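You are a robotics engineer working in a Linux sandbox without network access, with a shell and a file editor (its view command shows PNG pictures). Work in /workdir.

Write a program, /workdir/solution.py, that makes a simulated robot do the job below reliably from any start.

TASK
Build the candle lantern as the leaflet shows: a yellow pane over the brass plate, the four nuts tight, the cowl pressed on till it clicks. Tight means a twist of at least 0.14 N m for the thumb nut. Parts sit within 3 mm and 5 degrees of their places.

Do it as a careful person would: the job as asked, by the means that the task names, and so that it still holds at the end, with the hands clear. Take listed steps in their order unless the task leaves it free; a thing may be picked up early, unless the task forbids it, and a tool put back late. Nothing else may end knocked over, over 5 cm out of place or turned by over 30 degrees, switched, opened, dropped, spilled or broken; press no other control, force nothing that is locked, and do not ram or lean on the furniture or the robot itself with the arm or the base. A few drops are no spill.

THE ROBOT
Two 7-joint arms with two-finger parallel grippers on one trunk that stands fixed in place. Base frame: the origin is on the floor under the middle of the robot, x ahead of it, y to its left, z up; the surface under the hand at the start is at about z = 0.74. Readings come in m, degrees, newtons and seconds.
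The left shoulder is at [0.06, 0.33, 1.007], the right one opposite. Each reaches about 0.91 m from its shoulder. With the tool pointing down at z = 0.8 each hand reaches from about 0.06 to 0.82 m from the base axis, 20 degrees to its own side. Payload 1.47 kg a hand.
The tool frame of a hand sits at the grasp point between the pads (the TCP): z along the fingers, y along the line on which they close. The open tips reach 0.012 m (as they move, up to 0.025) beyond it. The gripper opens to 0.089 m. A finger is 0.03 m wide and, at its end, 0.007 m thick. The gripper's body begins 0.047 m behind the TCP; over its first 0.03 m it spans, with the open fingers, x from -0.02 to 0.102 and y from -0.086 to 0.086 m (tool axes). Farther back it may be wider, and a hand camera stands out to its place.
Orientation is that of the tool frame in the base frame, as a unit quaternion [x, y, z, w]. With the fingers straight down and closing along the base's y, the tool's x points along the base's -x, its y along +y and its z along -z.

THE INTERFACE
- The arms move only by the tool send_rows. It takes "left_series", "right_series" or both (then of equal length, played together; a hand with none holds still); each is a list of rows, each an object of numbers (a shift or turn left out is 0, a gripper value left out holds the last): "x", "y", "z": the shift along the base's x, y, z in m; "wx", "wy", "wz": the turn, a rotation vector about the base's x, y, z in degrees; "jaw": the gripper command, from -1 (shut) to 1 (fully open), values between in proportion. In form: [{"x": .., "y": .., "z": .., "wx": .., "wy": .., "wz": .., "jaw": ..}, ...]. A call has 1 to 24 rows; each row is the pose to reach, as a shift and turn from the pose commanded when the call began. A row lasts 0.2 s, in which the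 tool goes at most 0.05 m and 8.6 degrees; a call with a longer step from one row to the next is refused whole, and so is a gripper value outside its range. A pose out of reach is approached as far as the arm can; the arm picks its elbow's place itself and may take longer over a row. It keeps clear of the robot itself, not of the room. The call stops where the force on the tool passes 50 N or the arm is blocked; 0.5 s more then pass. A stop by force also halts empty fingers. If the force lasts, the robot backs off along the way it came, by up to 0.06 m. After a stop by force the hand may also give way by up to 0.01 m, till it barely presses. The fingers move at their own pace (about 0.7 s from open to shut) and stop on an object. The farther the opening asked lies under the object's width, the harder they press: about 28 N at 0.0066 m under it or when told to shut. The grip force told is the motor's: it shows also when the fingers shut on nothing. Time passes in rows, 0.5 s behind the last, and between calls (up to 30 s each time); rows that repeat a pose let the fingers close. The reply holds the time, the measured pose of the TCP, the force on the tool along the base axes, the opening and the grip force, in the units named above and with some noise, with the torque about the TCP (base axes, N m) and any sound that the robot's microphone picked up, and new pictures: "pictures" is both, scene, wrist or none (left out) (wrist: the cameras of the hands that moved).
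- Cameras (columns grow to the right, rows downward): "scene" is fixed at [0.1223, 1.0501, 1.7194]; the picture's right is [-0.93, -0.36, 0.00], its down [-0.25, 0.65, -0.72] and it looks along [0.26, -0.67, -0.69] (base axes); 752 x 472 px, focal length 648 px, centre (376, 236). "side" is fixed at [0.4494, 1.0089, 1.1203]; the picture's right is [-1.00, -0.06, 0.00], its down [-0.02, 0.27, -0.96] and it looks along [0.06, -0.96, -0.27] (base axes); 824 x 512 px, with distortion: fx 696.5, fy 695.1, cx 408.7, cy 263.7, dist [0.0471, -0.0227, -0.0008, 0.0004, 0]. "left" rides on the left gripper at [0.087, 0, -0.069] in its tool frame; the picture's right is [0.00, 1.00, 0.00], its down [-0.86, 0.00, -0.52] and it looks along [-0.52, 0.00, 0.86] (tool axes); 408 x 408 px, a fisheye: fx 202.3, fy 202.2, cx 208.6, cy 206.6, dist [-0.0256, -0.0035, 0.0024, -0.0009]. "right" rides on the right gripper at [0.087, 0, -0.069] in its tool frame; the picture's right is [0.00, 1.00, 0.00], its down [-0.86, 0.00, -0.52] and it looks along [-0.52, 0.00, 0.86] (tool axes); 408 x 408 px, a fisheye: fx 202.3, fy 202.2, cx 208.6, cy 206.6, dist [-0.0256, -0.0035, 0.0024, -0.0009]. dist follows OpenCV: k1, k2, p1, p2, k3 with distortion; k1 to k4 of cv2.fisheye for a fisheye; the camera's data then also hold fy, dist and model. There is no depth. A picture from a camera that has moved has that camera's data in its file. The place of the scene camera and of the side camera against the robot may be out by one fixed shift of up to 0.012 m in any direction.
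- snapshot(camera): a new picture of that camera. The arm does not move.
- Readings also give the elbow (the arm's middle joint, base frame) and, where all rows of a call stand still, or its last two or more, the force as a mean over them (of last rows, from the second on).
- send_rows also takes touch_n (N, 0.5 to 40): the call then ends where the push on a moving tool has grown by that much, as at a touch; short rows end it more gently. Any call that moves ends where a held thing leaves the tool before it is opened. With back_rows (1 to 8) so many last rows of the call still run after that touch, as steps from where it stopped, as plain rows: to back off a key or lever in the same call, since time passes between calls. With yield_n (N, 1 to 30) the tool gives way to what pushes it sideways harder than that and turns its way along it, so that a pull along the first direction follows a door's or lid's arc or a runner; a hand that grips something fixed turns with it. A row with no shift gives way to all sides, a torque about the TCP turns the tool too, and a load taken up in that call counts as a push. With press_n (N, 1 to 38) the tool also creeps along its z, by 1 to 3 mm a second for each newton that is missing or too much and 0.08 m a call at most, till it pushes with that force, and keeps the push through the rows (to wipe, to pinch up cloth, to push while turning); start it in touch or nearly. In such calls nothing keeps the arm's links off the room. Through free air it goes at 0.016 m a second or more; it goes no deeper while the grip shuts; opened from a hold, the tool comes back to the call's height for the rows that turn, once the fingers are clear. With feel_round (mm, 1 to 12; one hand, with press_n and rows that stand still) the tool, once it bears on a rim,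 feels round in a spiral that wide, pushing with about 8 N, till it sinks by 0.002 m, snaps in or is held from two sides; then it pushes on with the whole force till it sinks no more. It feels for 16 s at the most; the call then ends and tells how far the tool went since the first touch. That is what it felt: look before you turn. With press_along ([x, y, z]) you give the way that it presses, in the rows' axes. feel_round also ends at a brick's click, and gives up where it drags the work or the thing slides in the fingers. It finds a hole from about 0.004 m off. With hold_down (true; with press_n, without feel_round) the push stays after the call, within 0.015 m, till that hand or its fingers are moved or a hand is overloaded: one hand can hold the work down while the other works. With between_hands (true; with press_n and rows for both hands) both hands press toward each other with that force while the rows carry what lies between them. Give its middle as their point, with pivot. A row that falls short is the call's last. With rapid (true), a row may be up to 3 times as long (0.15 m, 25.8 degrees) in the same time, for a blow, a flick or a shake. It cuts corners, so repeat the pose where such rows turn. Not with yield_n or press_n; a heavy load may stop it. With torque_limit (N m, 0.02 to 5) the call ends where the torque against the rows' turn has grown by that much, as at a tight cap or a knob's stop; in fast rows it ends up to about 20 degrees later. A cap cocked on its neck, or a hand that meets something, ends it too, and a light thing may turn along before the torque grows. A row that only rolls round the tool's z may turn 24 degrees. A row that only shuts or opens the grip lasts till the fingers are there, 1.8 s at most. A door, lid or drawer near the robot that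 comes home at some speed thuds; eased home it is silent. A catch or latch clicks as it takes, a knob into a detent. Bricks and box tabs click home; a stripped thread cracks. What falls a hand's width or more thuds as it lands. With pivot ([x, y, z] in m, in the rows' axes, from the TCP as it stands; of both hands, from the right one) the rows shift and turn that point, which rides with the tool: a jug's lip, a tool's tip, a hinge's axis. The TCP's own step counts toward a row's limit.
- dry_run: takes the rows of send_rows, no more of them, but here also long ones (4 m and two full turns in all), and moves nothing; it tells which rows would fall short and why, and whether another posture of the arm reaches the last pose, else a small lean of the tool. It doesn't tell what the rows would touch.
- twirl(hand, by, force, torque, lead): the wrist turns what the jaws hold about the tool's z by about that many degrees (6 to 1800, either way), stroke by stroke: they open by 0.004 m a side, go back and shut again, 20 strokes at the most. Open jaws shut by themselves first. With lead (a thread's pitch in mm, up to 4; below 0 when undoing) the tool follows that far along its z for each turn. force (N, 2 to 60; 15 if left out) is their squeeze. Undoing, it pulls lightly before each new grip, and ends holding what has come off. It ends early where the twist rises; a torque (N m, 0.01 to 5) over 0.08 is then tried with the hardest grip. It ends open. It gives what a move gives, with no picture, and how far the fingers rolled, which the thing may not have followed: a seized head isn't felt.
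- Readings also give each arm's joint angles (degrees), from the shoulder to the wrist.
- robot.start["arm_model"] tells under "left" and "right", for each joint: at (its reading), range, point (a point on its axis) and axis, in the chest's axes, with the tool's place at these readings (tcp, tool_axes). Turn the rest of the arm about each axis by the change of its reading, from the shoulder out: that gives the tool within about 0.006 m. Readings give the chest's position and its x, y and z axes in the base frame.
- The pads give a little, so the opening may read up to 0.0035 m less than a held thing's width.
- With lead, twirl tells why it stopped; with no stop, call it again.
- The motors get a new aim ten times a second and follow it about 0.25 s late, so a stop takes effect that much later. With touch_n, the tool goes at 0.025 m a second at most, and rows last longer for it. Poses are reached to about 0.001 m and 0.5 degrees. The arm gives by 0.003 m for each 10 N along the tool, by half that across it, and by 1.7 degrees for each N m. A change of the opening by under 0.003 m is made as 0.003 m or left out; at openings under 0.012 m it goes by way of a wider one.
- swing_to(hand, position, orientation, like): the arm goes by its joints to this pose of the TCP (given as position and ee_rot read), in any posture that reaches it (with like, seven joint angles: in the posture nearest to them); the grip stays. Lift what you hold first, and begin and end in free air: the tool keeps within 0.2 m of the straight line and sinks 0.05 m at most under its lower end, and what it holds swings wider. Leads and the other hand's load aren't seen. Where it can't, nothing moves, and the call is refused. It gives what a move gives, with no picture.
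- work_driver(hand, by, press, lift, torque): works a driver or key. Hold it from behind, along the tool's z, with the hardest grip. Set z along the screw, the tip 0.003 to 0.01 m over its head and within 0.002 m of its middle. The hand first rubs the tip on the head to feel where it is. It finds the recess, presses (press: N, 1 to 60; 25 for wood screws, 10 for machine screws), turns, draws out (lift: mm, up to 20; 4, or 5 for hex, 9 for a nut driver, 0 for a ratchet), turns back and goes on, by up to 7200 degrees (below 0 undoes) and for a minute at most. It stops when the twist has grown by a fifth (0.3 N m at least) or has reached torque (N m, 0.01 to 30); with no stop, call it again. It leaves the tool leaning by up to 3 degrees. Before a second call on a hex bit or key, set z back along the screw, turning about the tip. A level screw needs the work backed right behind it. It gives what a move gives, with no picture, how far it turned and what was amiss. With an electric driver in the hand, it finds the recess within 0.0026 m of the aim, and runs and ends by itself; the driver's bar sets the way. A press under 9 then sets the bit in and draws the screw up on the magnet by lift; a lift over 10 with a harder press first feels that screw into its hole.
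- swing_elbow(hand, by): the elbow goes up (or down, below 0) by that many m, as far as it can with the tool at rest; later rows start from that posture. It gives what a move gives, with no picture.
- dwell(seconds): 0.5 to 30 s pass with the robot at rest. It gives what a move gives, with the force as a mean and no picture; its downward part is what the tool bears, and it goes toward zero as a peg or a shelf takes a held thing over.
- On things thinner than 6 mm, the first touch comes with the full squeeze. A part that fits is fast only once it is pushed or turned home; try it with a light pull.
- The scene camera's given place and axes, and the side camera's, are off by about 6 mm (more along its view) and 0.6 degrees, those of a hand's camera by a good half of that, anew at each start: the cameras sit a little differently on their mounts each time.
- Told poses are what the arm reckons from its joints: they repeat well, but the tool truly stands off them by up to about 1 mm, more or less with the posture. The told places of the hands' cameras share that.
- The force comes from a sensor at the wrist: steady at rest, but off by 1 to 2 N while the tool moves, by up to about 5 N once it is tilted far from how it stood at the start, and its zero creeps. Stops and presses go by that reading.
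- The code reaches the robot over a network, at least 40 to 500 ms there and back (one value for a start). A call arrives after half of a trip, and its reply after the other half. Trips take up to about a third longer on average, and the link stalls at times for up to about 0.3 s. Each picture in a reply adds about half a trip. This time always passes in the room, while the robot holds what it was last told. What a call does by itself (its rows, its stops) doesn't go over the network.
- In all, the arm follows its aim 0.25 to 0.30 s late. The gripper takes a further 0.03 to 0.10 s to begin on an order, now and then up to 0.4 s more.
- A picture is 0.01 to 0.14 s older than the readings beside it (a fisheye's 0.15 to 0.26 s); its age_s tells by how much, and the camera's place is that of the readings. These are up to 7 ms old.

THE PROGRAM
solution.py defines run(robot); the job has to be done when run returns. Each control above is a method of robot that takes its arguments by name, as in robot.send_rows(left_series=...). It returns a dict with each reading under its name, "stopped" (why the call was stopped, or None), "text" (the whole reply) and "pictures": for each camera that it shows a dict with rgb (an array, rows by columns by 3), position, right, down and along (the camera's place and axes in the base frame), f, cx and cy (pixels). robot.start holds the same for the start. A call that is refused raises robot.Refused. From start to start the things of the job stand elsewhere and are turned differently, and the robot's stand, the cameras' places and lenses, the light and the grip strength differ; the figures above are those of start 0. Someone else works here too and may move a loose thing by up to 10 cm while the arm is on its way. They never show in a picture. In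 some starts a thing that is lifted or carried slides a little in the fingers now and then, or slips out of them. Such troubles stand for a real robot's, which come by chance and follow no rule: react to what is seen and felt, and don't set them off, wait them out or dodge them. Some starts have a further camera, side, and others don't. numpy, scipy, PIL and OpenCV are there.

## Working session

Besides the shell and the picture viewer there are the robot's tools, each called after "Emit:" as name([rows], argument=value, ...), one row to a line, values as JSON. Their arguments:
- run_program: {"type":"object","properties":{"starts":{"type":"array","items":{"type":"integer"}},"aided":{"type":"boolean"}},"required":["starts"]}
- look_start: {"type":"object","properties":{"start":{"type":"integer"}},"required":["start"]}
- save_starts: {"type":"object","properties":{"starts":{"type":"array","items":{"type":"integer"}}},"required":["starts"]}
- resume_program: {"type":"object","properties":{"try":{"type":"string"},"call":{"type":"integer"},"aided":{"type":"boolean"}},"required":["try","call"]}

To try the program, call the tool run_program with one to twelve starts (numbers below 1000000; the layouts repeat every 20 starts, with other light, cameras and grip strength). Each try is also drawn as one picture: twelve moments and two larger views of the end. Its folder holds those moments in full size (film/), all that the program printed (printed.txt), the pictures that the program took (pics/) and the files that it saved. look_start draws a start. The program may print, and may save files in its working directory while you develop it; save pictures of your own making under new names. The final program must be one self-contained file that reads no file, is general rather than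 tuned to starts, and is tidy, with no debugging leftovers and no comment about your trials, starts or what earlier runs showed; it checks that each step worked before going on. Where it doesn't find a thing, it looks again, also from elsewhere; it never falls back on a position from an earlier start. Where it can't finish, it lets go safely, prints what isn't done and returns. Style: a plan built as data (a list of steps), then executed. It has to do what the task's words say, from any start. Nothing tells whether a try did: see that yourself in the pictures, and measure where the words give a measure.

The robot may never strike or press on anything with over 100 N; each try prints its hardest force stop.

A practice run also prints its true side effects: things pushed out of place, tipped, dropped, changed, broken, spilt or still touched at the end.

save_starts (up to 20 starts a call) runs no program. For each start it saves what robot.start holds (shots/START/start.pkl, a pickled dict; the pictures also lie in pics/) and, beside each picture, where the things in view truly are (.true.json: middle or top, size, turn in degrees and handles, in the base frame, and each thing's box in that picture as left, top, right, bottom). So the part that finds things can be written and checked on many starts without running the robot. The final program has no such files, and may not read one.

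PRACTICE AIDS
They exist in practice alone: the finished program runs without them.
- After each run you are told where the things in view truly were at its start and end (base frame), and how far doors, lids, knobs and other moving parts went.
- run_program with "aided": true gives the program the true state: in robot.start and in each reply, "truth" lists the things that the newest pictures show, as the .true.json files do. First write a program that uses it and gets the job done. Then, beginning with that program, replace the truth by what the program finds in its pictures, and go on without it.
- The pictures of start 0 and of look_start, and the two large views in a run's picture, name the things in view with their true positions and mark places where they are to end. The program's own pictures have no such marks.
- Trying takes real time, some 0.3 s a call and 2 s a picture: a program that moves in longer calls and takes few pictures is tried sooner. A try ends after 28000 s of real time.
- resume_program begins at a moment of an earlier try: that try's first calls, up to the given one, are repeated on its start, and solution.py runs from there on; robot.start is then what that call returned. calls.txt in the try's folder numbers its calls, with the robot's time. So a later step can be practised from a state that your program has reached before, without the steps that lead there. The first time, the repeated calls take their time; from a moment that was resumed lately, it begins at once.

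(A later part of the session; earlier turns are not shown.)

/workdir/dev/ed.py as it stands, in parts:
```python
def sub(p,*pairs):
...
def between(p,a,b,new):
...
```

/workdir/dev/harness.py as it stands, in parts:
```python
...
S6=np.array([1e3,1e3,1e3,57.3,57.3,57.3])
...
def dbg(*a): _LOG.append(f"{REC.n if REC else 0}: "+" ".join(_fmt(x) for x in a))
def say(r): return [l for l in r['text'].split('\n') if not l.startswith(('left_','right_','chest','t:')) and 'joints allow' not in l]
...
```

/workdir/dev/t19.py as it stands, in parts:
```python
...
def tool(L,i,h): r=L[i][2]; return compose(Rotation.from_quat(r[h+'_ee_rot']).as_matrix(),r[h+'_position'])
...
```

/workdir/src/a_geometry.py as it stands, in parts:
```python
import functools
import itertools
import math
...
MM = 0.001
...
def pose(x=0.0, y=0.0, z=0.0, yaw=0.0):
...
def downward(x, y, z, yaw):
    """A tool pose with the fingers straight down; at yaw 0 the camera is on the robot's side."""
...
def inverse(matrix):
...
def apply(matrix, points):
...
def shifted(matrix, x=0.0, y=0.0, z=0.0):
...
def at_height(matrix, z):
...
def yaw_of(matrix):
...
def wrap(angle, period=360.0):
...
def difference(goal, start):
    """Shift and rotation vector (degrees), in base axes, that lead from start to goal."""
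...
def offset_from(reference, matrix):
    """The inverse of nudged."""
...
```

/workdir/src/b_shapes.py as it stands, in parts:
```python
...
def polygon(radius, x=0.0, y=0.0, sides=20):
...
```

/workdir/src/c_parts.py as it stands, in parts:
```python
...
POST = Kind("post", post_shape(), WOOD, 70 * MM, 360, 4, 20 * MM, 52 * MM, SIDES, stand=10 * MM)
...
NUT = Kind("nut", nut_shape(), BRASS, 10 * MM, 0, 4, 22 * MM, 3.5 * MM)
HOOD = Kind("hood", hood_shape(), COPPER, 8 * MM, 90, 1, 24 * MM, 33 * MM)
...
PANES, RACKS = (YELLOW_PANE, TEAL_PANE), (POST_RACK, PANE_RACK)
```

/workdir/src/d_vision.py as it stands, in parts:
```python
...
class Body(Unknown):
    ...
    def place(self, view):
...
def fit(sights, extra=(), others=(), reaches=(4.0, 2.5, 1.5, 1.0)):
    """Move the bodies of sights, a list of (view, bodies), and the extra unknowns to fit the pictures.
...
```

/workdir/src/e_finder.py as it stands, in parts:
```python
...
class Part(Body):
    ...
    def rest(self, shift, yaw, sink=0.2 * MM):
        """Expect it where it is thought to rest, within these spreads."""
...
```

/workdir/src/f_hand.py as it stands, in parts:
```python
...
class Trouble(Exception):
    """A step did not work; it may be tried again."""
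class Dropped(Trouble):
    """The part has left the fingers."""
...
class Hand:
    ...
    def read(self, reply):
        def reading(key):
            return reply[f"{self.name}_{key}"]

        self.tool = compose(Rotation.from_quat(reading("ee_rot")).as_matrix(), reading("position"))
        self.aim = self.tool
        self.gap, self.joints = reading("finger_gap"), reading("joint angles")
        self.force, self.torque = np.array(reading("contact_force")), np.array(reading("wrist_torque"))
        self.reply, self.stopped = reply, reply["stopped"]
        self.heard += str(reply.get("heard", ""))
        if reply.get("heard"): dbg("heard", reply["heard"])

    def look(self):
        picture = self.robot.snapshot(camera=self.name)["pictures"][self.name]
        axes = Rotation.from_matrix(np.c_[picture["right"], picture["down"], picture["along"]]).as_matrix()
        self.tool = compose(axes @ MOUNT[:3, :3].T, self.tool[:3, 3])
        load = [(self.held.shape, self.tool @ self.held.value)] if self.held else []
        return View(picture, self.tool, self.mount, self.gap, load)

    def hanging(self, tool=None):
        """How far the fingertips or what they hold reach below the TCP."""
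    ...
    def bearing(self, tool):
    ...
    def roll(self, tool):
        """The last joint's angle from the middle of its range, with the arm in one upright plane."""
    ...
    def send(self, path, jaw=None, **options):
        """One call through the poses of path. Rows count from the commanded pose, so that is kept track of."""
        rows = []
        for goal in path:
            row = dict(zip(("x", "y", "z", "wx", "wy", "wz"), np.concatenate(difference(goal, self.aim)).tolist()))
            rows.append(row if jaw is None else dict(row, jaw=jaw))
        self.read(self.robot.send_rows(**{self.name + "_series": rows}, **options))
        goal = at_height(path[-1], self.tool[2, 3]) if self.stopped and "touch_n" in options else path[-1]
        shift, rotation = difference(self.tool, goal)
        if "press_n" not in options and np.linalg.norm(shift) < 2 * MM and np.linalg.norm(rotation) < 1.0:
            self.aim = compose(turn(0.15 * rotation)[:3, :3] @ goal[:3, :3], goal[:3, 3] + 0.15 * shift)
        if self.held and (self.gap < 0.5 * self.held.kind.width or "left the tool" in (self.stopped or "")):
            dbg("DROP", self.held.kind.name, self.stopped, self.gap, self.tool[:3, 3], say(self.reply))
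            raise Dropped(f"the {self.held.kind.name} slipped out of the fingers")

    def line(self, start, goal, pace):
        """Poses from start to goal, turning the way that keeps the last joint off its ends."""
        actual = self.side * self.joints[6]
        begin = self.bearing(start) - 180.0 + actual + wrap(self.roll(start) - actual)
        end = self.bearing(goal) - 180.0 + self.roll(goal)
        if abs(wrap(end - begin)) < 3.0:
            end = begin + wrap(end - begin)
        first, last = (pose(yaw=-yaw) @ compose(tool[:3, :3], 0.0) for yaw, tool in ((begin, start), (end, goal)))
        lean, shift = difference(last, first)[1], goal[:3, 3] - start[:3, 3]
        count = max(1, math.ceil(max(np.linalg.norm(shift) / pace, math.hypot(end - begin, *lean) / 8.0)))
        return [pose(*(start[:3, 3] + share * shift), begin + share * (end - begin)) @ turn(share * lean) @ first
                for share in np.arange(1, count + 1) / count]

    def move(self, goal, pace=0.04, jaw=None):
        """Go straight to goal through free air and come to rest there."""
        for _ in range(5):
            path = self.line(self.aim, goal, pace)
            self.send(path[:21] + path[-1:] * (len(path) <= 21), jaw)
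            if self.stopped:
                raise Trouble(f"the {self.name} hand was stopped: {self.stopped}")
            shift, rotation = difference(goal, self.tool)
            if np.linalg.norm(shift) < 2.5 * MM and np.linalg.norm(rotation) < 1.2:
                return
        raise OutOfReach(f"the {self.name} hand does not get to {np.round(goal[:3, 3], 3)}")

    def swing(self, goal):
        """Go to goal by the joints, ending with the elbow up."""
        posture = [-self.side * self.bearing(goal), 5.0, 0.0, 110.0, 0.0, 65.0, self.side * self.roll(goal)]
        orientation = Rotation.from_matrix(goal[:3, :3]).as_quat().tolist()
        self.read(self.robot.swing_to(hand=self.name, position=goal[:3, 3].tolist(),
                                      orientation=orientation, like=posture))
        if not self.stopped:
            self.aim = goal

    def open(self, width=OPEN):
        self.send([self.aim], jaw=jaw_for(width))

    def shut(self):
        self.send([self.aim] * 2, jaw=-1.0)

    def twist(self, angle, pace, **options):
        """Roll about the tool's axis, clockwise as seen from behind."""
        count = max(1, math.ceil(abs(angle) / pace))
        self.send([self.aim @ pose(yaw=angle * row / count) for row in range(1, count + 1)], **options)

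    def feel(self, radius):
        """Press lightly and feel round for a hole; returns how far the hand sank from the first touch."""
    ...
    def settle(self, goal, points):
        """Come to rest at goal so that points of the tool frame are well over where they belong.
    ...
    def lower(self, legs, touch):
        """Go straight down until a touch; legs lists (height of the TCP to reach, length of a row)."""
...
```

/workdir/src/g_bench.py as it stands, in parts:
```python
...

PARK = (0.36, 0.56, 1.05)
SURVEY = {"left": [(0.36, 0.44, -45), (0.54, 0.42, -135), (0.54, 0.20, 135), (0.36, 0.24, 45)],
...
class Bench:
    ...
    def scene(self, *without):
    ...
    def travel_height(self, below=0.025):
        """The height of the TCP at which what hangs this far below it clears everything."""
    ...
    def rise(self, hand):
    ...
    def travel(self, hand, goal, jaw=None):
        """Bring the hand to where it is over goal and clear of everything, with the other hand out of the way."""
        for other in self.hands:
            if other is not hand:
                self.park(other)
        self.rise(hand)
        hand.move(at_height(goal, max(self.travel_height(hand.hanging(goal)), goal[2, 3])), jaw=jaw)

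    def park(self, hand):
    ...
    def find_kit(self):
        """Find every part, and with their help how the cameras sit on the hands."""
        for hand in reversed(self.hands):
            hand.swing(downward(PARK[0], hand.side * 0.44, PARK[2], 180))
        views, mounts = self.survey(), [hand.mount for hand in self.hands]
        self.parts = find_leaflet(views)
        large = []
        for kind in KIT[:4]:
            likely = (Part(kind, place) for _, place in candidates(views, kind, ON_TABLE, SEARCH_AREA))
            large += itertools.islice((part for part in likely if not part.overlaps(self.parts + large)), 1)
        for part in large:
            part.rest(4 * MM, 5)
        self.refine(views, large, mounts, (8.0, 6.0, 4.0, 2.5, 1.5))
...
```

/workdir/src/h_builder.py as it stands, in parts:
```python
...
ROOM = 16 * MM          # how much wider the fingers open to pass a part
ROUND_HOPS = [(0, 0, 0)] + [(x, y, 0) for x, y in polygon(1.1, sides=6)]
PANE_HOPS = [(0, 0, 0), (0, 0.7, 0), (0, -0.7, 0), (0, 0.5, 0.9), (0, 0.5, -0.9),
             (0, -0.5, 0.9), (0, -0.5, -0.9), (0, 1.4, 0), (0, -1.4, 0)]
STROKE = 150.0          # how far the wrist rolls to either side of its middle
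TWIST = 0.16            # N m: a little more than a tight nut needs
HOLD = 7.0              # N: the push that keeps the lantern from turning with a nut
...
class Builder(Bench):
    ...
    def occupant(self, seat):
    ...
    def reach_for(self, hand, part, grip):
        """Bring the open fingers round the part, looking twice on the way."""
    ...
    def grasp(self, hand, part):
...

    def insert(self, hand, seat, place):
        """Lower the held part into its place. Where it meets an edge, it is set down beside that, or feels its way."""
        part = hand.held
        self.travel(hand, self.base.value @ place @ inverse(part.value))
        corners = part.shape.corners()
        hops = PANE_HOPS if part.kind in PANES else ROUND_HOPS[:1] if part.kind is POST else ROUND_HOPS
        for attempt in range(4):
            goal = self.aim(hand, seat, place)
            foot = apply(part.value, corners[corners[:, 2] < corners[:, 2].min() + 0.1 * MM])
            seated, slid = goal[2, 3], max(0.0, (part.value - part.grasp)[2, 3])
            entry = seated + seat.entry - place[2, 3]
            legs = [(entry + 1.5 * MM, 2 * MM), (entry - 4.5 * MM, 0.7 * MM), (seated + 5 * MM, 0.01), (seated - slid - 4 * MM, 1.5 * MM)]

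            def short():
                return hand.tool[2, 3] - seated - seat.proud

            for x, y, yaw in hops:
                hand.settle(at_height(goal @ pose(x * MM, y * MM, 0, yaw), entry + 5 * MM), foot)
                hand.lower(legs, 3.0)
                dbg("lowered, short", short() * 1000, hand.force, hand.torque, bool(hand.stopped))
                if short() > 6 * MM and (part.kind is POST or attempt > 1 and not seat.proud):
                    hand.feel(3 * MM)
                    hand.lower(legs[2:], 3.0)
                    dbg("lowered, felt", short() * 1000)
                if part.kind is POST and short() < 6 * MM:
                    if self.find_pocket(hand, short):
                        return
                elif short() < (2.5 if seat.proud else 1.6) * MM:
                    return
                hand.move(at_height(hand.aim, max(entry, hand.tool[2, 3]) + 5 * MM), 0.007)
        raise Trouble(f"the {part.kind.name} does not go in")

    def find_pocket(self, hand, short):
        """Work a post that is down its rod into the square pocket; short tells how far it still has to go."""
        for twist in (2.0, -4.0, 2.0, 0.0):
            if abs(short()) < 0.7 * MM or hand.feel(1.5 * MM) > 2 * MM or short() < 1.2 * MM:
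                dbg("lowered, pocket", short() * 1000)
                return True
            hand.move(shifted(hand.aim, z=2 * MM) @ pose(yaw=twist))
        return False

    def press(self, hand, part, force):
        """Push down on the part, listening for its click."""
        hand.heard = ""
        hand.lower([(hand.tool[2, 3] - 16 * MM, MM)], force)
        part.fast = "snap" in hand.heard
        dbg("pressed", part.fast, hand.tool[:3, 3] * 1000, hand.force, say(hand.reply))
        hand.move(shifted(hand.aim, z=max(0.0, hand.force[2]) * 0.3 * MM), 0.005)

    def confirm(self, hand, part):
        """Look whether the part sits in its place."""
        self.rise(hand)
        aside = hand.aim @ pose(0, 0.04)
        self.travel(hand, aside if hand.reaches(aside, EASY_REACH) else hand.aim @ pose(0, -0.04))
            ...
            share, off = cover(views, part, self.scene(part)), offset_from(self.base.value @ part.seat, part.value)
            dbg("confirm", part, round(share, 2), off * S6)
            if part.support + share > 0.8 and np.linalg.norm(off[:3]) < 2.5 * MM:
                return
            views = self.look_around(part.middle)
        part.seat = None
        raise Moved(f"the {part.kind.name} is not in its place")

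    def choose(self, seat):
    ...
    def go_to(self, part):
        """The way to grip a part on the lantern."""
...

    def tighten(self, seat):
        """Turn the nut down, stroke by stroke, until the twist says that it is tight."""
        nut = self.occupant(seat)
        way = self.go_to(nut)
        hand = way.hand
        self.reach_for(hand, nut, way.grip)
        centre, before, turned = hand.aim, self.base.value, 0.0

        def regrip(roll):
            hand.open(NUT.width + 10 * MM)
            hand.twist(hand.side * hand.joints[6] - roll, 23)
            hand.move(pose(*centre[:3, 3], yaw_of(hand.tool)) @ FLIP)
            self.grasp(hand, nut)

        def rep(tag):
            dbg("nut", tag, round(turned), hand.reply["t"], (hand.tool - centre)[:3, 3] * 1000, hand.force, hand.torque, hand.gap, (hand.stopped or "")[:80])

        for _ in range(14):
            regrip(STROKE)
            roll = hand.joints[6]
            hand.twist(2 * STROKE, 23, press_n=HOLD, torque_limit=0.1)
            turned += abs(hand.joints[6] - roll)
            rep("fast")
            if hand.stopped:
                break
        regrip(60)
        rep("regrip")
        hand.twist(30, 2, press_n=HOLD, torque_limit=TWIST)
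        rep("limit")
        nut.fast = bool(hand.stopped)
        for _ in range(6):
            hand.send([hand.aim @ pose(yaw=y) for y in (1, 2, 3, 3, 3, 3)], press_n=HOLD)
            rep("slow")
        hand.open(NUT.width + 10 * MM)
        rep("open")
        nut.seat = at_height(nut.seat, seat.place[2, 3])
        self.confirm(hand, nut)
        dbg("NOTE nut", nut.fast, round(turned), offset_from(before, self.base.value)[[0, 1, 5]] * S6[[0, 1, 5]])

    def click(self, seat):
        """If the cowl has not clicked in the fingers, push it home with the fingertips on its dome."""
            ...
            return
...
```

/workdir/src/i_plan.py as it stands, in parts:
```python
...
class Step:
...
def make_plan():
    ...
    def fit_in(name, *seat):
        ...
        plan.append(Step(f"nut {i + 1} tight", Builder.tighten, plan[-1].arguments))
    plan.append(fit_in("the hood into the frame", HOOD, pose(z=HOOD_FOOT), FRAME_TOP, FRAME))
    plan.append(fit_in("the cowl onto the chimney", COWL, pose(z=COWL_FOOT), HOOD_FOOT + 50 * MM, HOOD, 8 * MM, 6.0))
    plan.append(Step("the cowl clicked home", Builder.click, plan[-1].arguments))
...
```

```bash
cd /workdir && cat dev/ed.py && cp -r src dev/src_017 && cat > /tmp/e1.py <<'E'
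exec(open('/workdir/dev/ed.py').read())
sub('f_hand.py','''        self.gap, self.joints = reading("finger_gap"), reading("joint angles")
''','''        self.gap, self.joints, self.elbow = reading("finger_gap"), reading("joint angles"), np.array(reading("elbow"))
''','''        if reply.get("heard"): dbg("heard", reply["heard"])
''','''        if reply.get("heard"): dbg("heard", reply["heard"])
        if self.held and (self.gap < 0.5 * self.held.kind.width or "left the tool" in (self.stopped or "")):
            dbg("DROP", self.held.kind.name, self.gap, self.tool[:3, 3])
            raise Dropped(f"the {self.held.kind.name} slipped out of the fingers")

    @property
    def wrist(self):
        """The last joint's angle, which grows as the hand turns anticlockwise."""
        return self.side * self.joints[6]
''','''        if self.held and (self.gap < 0.5 * self.held.kind.width or "left the tool" in (self.stopped or "")):
            dbg("DROP", self.held.kind.name, self.stopped, self.gap, self.tool[:3, 3], say(self.reply))
            raise Dropped(f"the {self.held.kind.name} slipped out of the fingers")
''','','''        actual = self.side * self.joints[6]
        begin = self.bearing(start) - 180.0 + actual + wrap(self.roll(start) - actual)
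''','''        begin = self.bearing(start) - 180.0 + self.wrist + wrap(self.roll(start) - self.wrist)
''')
between('f_hand.py','    def swing(self, goal):','    def open(self','''    def swing(self, goal):
        """Go to goal by the joints if there is a way, ending with the elbow up."""
        posture = [-self.side * self.bearing(goal), 5.0, 0.0, 110.0, 0.0, 65.0, self.side * self.roll(goal)]
        orientation = Rotation.from_matrix(goal[:3, :3]).as_quat().tolist()
        with contextlib.suppress(self.robot.Refused):
            self.read(self.robot.swing_to(hand=self.name, position=goal[:3, 3].tolist(), orientation=orientation, like=posture))

    def raise_elbow(self):
        """Bring the elbow back up when it has wandered to one side, where it might meet a wall."""
        aside = pose(yaw=self.bearing(self.tool))[:3, 1] @ (self.elbow - self.shoulder)
        if abs(aside) > 0.06:
            aim = self.aim
            try:
                self.read(self.robot.swing_elbow(hand=self.name, by=0.2))
            except self.robot.Refused as e:
                dbg("NOTE elbow refused", e)
            dbg("elbow", self.name, aside, pose(yaw=self.bearing(self.tool))[:3, 1] @ (self.elbow - self.shoulder), self.joints, difference(self.tool, aim), say(self.reply))

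''')
sub('a_geometry.py','import functools\n','import contextlib\nimport functools\n')
sub('g_bench.py','PARK = (0.36, 0.56, 1.05)','PARK = (0.28, 0.5, 1.05)',
'''        self.rise(hand)
        hand.move(at_height(goal, max(self.travel_height(hand.hanging(goal)), goal[2, 3])), jaw=jaw)
''','''        self.cross(hand, at_height(goal, max(self.travel_height(hand.hanging(goal)), goal[2, 3])), jaw)

    def cross(self, hand, goal, jaw=None):
        self.rise(hand)
        hand.raise_elbow()
        hand.move(goal, jaw=jaw)
''','''            self.rise(hand)
            hand.move(goal)
''','''            self.cross(hand, goal)
''','''            hand.swing(downward(PARK[0], hand.side * 0.44, PARK[2], 180))
''','''            hand.swing(downward(0.36, hand.side * 0.44, PARK[2], 180))
''')
sub('f_hand.py','''        for _ in range(5):
            path = self.line(self.aim, goal, pace)
            self.send(path[:21] + path[-1:] * (len(path) <= 21), jaw)
            if self.stopped:
                raise Trouble(f"the {self.name} hand was stopped: {self.stopped}")
''','''        for _ in range(6):
            path = self.line(self.aim, goal, pace)
            self.send(path[:21] + path[-1:] * (len(path) <= 21), jaw)
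            if self.stopped:
                raise Trouble(f"the {self.name} hand was stopped: {self.stopped}")
            if len(path) > 6:
                self.raise_elbow()
''')
sub('h_builder.py','''ROUND_HOPS = [(0, 0, 0)] + [(x, y, 0) for x, y in polygon(1.1, sides=6)]''','''ROUND_HOPS = [(0, 0, 0)] + [(x, y, 0) for x, y in polygon(1.1, sides=6)[[3, 2, 4, 1, 5, 0]]]''',
'''TWIST = 0.16            # N m: a little more than a tight nut needs''','''PITCH = 0.8 * MM
TWIST = 0.145           # N m: a nut that holds this much at rest is tight''')
between('h_builder.py','    def insert(self, hand, seat, place):','    def press(self','''    def insert(self, hand, seat, place):
        """Lower the held part into its place. Where it meets an edge, it is set down beside that, or feels its way."""
        part = hand.held
        self.travel(hand, self.base.value @ place @ inverse(part.value))
        corners, rim = part.shape.corners(), seat.entry - place[2, 3] - seat.proud
        edge = -math.inf        # the greatest height at which the hand has been stopped

        def sunk():
            """Whether the part is in, allowing for a slide in the fingers that the camera has not shown."""
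            short = hand.tool[2, 3] - seated - seat.proud
            dbg("lowered, short", short * 1000, hand.force, hand.torque, bool(hand.stopped))
            return short < np.clip(0.45 * rim, 1.6 * MM, 0.03) or edge - hand.tool[2, 3] > max(rim - 1.5 * MM, 2 * MM)

        for attempt in range(4):
            goal = self.aim(hand, seat, place)
            foot = apply(part.value, corners[corners[:, 2] < corners[:, 2].min() + 0.1 * MM])
            seated, slid = goal[2, 3], max(0.0, (part.value - part.grasp)[2, 3])
            entry = seated + seat.entry - place[2, 3]
            legs = [(entry + 1.5 * MM, 2 * MM), (entry - 4.5 * MM, 0.7 * MM), (seated + 5 * MM, 0.01), (seated - slid - 4 * MM, 1.5 * MM)]
            feels = part.kind in (POST, HOOD) or attempt > 1
            for x, y, yaw in (PANE_HOPS if part.kind in PANES else ROUND_HOPS)[:2 if feels else None]:
                hand.settle(at_height(goal @ pose(x * MM, y * MM, 0, yaw), max(entry, edge) + 5 * MM), foot)
                hand.lower(legs, 3.0)
                edge = max(edge, hand.tool[2, 3])
                if feels and not sunk():
                    hand.feel(3 * MM)
                    hand.lower(legs[2:], 3.0)
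                if sunk() and (part.kind is not POST or self.find_pocket(hand, seated)):
                    return
                hand.move(at_height(hand.aim, max(entry, edge) + 5 * MM), 0.007)
        raise Trouble(f"the {part.kind.name} does not go in")

    def find_pocket(self, hand, seated):
        """Work a post that is down its rod into the square pocket; seated is the hand's height to be expected then."""
        if abs(hand.tool[2, 3] - seated) < 0.7 * MM or hand.feel(1.5 * MM) > 2 * MM:
            return True
        above, plate = shifted(hand.aim, z=5 * MM), None
        for twist in (12.0, 0.0, 2.0, -2.0):        # turned askew, it tells the height of the plate
            hand.move(at_height(hand.aim, above[2, 3]), 0.007)
            hand.move(above @ pose(yaw=twist))
            hand.lower([(above[2, 3] - 12 * MM, MM)], 3.0)
            dbg("lowered, pocket", (hand.tool[2, 3] - seated) * 1000)
            if plate is None:
                plate = hand.tool[2, 3]
            elif plate - hand.tool[2, 3] > 2 * MM or hand.feel(1.5 * MM) > 2 * MM:
                return True
        return False

''')
sub('h_builder.py','''            dbg("confirm", part, round(share, 2), off * S6)
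''','''            dbg("confirm", part, round(share, 2), off * S6)
            for dz in (0, 3, 6):
                probe = Part(part.kind, shifted(self.base.value @ part.seat, z=dz * MM))
                probe.rest(0.5 * MM, 2, 3 * MM)
                fit([(view, [probe]) for view in views], (), self.scene(part), (3.0, 2.0, 1.5, 1.0))
                dbg("probe", part.kind.name, dz, (probe.value - self.base.value @ part.seat)[2, 3] * 1000, probe.support, probe.count)
''')
between('h_builder.py','    def tighten(self, seat):','    def click(self','''    def tighten(self, seat):
        """Turn the nut down, stroke by stroke, until the twist says that it is tight."""
        nut = self.occupant(seat)
        way = self.go_to(nut)
        hand, idle = way.hand, []
        self.reach_for(hand, nut, way.grip)
        centre, before, turned = shifted(hand.aim, z=-nut.seat[2, 3]), self.base.value, 0.0

        def regrip():
            """Go back by eighths of a turn, which brings the pads onto flats again."""
            hand.open(NUT.width + 10 * MM)
            hand.twist(-45 * ((STROKE - hand.wrist) // 45), 23)
            idle.append(hand.torque[2])
            hand.move(downward(*centre[:2, 3], centre[2, 3] + max(nut.seat[2, 3], seat.place[2, 3] + 2 * MM), yaw_of(hand.tool)))
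            idle.append(hand.torque[2])
            self.grasp(hand, nut)

        for _ in range(16):
            regrip()
            start = hand.wrist
            if not nut.fast:
                hand.twist(start + STROKE, 12.6, press_n=HOLD, torque_limit=0.1)
            turned += start - hand.wrist
            nut.seat = at_height(nut.seat, max(seat.place[2, 3], nut.seat[2, 3] - PITCH * (start - hand.wrist) / 360))
            if hand.stopped or nut.fast:
                regrip()
                nut.fast = self.draw_up(hand, np.mean(idle[-6:]))
                if nut.fast:
                    break
        hand.open(NUT.width + 10 * MM)
        if not nut.fast:
            raise Trouble("the nut does not get tight")
        nut.seat = at_height(nut.seat, seat.place[2, 3])
        self.confirm(hand, nut)
        dbg("NOTE nut", nut.fast, round(turned), offset_from(before, self.base.value)[[0, 1, 5]] * S6[[0, 1, 5]])

    def draw_up(self, hand, idle):
        """Turn on in small steps until a little after the twist, read at rest, is that of a tight nut."""
        twists, gaps = [], []
        for _ in range(30):
            hand.send([hand.aim @ pose(yaw=angle) for angle in (1, 2, 3, 3)], press_n=HOLD)
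            twists.append(hand.torque[2] - idle)
            gaps.append(hand.gap)
            if len(twists) > 4 and np.mean(twists[-5:-2]) > TWIST:
                dbg("drawn", " ".join(f"{t * 100:.0f}/{g * 1000 - 20:.1f}" for t, g in zip(twists, gaps)))
                return True
        dbg("drawn NOT", " ".join(f"{t * 100:.0f}/{g * 1000 - 20:.1f}" for t, g in zip(twists, gaps)))
        return False

''')
sub('i_plan.py','HOOD, 8 * MM, 6.0))','HOOD, 1.5 * MM, 25.0))','''    plan.append(fit_in("the hood''','''    plan += [step for step in plan if step.action is Builder.tighten]
    plan.append(fit_in("the hood''')
E
python /tmp/e1.py && python dev/mk.py - && grep -n "def move" -A 18 src/f_hand.py
```

```text
def sub(p,*pairs):
    p='/workdir/src/'+p; s=open(p).read()
    for a,b in zip(pairs[::2],pairs[1::2]):
        assert a in s,(p,a[:70])
        s=s.replace(a,b)
    open(p,'w').write(s)
def between(p,a,b,new):
    p='/workdir/src/'+p; s=open(p).read(); i=s.index(a); j=s.index(b,i+1) if b else len(s)
    open(p,'w').write(s[:i]+new+s[j:])
118:    def move(self, goal, pace=0.04, jaw=None):
119-        """Go straight to goal through free air and come to rest there."""
120-        for _ in range(6):
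121-            path = self.line(self.aim, goal, pace)
122-            self.send(path[:21] + path[-1:] * (len(path) <= 21), jaw)
123-            if self.stopped:
124-                raise Trouble(f"the {self.name} hand was stopped: {self.stopped}")
125-            if len(path) > 6:
126-                self.raise_elbow()
127-            shift, rotation = difference(goal, self.tool)
128-            if np.linalg.norm(shift) < 2.5 * MM and np.linalg.norm(rotation) < 1.2:
129-                return
130-        raise OutOfReach(f"the {self.name} hand does not get to {np.round(goal[:3, 3], 3)}")
131-
132-    def swing(self, goal):
133-        """Go to goal by the joints if there is a way, ending with the elbow up."""
134-        posture = [-self.side * self.bearing(goal), 5.0, 0.0, 110.0, 0.0, 65.0, self.side * self.roll(goal)]
135-        orientation = Rotation.from_matrix(goal[:3, :3]).as_quat().tolist()
136-        with contextlib.suppress(self.robot.Refused):
```

```bash
cd /workdir && ls && wc -l src/* && cat src/f_hand.py
```

```text
dev
pics
runs
shots
solution.py
src
start0
   94 src/a_geometry.py
  128 src/b_shapes.py
  151 src/c_parts.py
  251 src/d_vision.py
  191 src/e_finder.py
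  193 src/f_hand.py
  254 src/g_bench.py
  469 src/h_builder.py
   57 src/i_plan.py
 1788 total

# ---------------------------------------------------------------------------
# A hand: its moves, its fingers and its camera
# ---------------------------------------------------------------------------

OPEN = 0.089
WRIST_HEIGHT, WRIST_OFFSET = 0.247, 0.076
EASY_REACH, FULL_REACH, NEAR_REACH = 0.625, 0.643, 0.14
ROLL_LIMIT = 155.0
MOUNT = pose(0.0867, 0, -0.069) @ turn([0, -31.14, 0]) @ pose(yaw=90)


def jaw_for(width):
    return min(1.0, 2 * width / OPEN - 1)


class Trouble(Exception):
    """A step did not work; it may be tried again."""


class Dropped(Trouble):
    """The part has left the fingers."""


class Moved(Trouble):
    """A part is not where it was thought to be."""


class OutOfReach(Trouble):
    """The arm falls short of a pose."""


class Hand:
    def __init__(self, robot, name):
        self.robot, self.name = robot, name
        self.side = 1 if name == "left" else -1
        start = robot.start
        self.shoulder = np.add(start["chest position"], start["arm_model"][name]["point"][0])
        self.mount = Unknown(MOUNT, 4 * MM, 0.4)
        self.held, self.heard = None, ""
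        self.read(start)

    def read(self, reply):
        def reading(key):
            return reply[f"{self.name}_{key}"]

        self.tool = compose(Rotation.from_quat(reading("ee_rot")).as_matrix(), reading("position"))
        self.aim = self.tool
        self.gap, self.joints, self.elbow = reading("finger_gap"), reading("joint angles"), np.array(reading("elbow"))
        self.force, self.torque = np.array(reading("contact_force")), np.array(reading("wrist_torque"))
        self.reply, self.stopped = reply, reply["stopped"]
        self.heard += str(reply.get("heard", ""))
        if reply.get("heard"): dbg("heard", reply["heard"])
        if self.held and (self.gap < 0.5 * self.held.kind.width or "left the tool" in (self.stopped or "")):
            dbg("DROP", self.held.kind.name, self.gap, self.tool[:3, 3])
            raise Dropped(f"the {self.held.kind.name} slipped out of the fingers")

    @property
    def wrist(self):
        """The last joint's angle, which grows as the hand turns anticlockwise."""
        return self.side * self.joints[6]

    def look(self):
        picture = self.robot.snapshot(camera=self.name)["pictures"][self.name]
        axes = Rotation.from_matrix(np.c_[picture["right"], picture["down"], picture["along"]]).as_matrix()
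        self.tool = compose(axes @ MOUNT[:3, :3].T, self.tool[:3, 3])
        load = [(self.held.shape, self.tool @ self.held.value)] if self.held else []
        return View(picture, self.tool, self.mount, self.gap, load)

    def hanging(self, tool=None):
        """How far the fingertips or what they hold reach below the TCP."""
        up = (self.tool if tool is None else tool)[2, :3]
        points = gripper_shape(0.02).corners()
        if self.held:
            points = np.vstack([points, apply(self.held.value, self.held.shape.corners())])
        return -(points @ up).min()

    def bearing(self, tool):
        return math.degrees(math.atan2(tool[1, 3] - self.shoulder[1], tool[0, 3] - self.shoulder[0]))

    def roll(self, tool):
        """The last joint's angle from the middle of its range, with the arm in one upright plane."""
        return wrap(yaw_of(tool) - self.bearing(tool) + 180.0)

    def stretch(self, tool):
        """The distance from the shoulder to the wrist."""
        flange = tool[:3, 3] - WRIST_HEIGHT * tool[:3, 2] - self.shoulder
        outward = flange - tool[:3, 2] * (flange @ tool[:3, 2])
        return float(np.linalg.norm(flange - WRIST_OFFSET * unit(outward)))

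    def reaches(self, tool, limit=FULL_REACH):
        return NEAR_REACH < self.stretch(tool) < limit and abs(self.roll(tool)) < ROLL_LIMIT

    def send(self, path, jaw=None, **options):
        """One call through the poses of path. Rows count from the commanded pose, so that is kept track of."""
        rows = []
        for goal in path:
            row = dict(zip(("x", "y", "z", "wx", "wy", "wz"), np.concatenate(difference(goal, self.aim)).tolist()))
            rows.append(row if jaw is None else dict(row, jaw=jaw))
        self.read(self.robot.send_rows(**{self.name + "_series": rows}, **options))
        goal = at_height(path[-1], self.tool[2, 3]) if self.stopped and "touch_n" in options else path[-1]
        shift, rotation = difference(self.tool, goal)
        if "press_n" not in options and np.linalg.norm(shift) < 2 * MM and np.linalg.norm(rotation) < 1.0:
            self.aim = compose(turn(0.15 * rotation)[:3, :3] @ goal[:3, :3], goal[:3, 3] + 0.15 * shift)

    def line(self, start, goal, pace):
        """Poses from start to goal, turning the way that keeps the last joint off its ends."""
        begin = self.bearing(start) - 180.0 + self.wrist + wrap(self.roll(start) - self.wrist)
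        end = self.bearing(goal) - 180.0 + self.roll(goal)
        if abs(wrap(end - begin)) < 3.0:
            end = begin + wrap(end - begin)
        first, last = (pose(yaw=-yaw) @ compose(tool[:3, :3], 0.0) for yaw, tool in ((begin, start), (end, goal)))
        lean, shift = difference(last, first)[1], goal[:3, 3] - start[:3, 3]
        count = max(1, math.ceil(max(np.linalg.norm(shift) / pace, math.hypot(end - begin, *lean) / 8.0)))
        return [pose(*(start[:3, 3] + share * shift), begin + share * (end - begin)) @ turn(share * lean) @ first
                for share in np.arange(1, count + 1) / count]

    def move(self, goal, pace=0.04, jaw=None):
        """Go straight to goal through free air and come to rest there."""
        for _ in range(6):
            path = self.line(self.aim, goal, pace)
            self.send(path[:21] + path[-1:] * (len(path) <= 21), jaw)
            if self.stopped:
                raise Trouble(f"the {self.name} hand was stopped: {self.stopped}")
            if len(path) > 6:
                self.raise_elbow()
            shift, rotation = difference(goal, self.tool)
            if np.linalg.norm(shift) < 2.5 * MM and np.linalg.norm(rotation) < 1.2:
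                return
        raise OutOfReach(f"the {self.name} hand does not get to {np.round(goal[:3, 3], 3)}")

    def swing(self, goal):
        """Go to goal by the joints if there is a way, ending with the elbow up."""
        posture = [-self.side * self.bearing(goal), 5.0, 0.0, 110.0, 0.0, 65.0, self.side * self.roll(goal)]
        orientation = Rotation.from_matrix(goal[:3, :3]).as_quat().tolist()
        with contextlib.suppress(self.robot.Refused):
            self.read(self.robot.swing_to(hand=self.name, position=goal[:3, 3].tolist(), orientation=orientation, like=posture))

    def raise_elbow(self):
        """Bring the elbow back up when it has wandered to one side, where it might meet a wall."""
        aside = pose(yaw=self.bearing(self.tool))[:3, 1] @ (self.elbow - self.shoulder)
        if abs(aside) > 0.06:
            aim = self.aim
            try:
                self.read(self.robot.swing_elbow(hand=self.name, by=0.2))
            except self.robot.Refused as e:
                dbg("NOTE elbow refused", e)
            dbg("elbow", self.name, aside, pose(yaw=self.bearing(self.tool))[:3, 1] @ (self.elbow - self.shoulder), self.joints, difference(self.tool, aim), say(self.reply))

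    def open(self, width=OPEN):
        self.send([self.aim], jaw=jaw_for(width))

    def shut(self):
        self.send([self.aim] * 2, jaw=-1.0)

    def twist(self, angle, pace, **options):
        """Roll about the tool's axis, clockwise as seen from behind."""
        count = max(1, math.ceil(abs(angle) / pace))
        self.send([self.aim @ pose(yaw=angle * row / count) for row in range(1, count + 1)], **options)

    def feel(self, radius):
        """Press lightly and feel round for a hole; returns how far the hand sank from the first touch."""
        self.send([self.aim] * 2, press_n=5, feel_round=radius / MM)
        dbg("felt", say(self.reply))
        return -self.reply.get(f"the {self.name} tool went since the first touch", [0, 0, 0])[2]

    def settle(self, goal, points):
        """Come to rest at goal so that points of the tool frame are well over where they belong.

        Each approach ends with another small error, so it is repeated until the error is small enough.
        """
        for attempt in range(16):
            misses = (apply(self.tool, points) - apply(goal, points))[:, :2]
            if np.linalg.norm(misses, axis=1).max() < (0.25 + 0.025 * attempt) * MM:
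                break
            twisted = (np.linalg.norm(misses - misses.mean(0), axis=1).max() > 0.2 * MM
                       or np.linalg.norm(difference(goal, self.tool)[1]) > 0.45)
            centred = goal[:3, 3] + (goal[:3, :3] - self.tool[:3, :3]) @ points.mean(0)
            aim = goal if twisted else compose(self.aim[:3, :3], centred)
            self.send([shifted(aim, z=0.01) @ pose(yaw=2.0 * twisted), aim, aim])
        dbg("settled", attempt, np.linalg.norm(misses, axis=1).max() * 1000, difference(goal, self.tool)[1])

    def lower(self, legs, touch):
        """Go straight down until a touch; legs lists (height of the TCP to reach, length of a row)."""
        heights = [self.aim[2, 3]]
        for height, pace in legs:
            if height < heights[-1]:
                heights += list(np.linspace(heights[-1], height, math.ceil((heights[-1] - height) / pace) + 1)[1:])
        heights = heights[1:] + heights[-1:]
        for first in range(0, len(heights), 24):
            self.send([at_height(self.aim, height) for height in heights[first:first + 24]], touch_n=touch)
            if self.stopped:
                return
```

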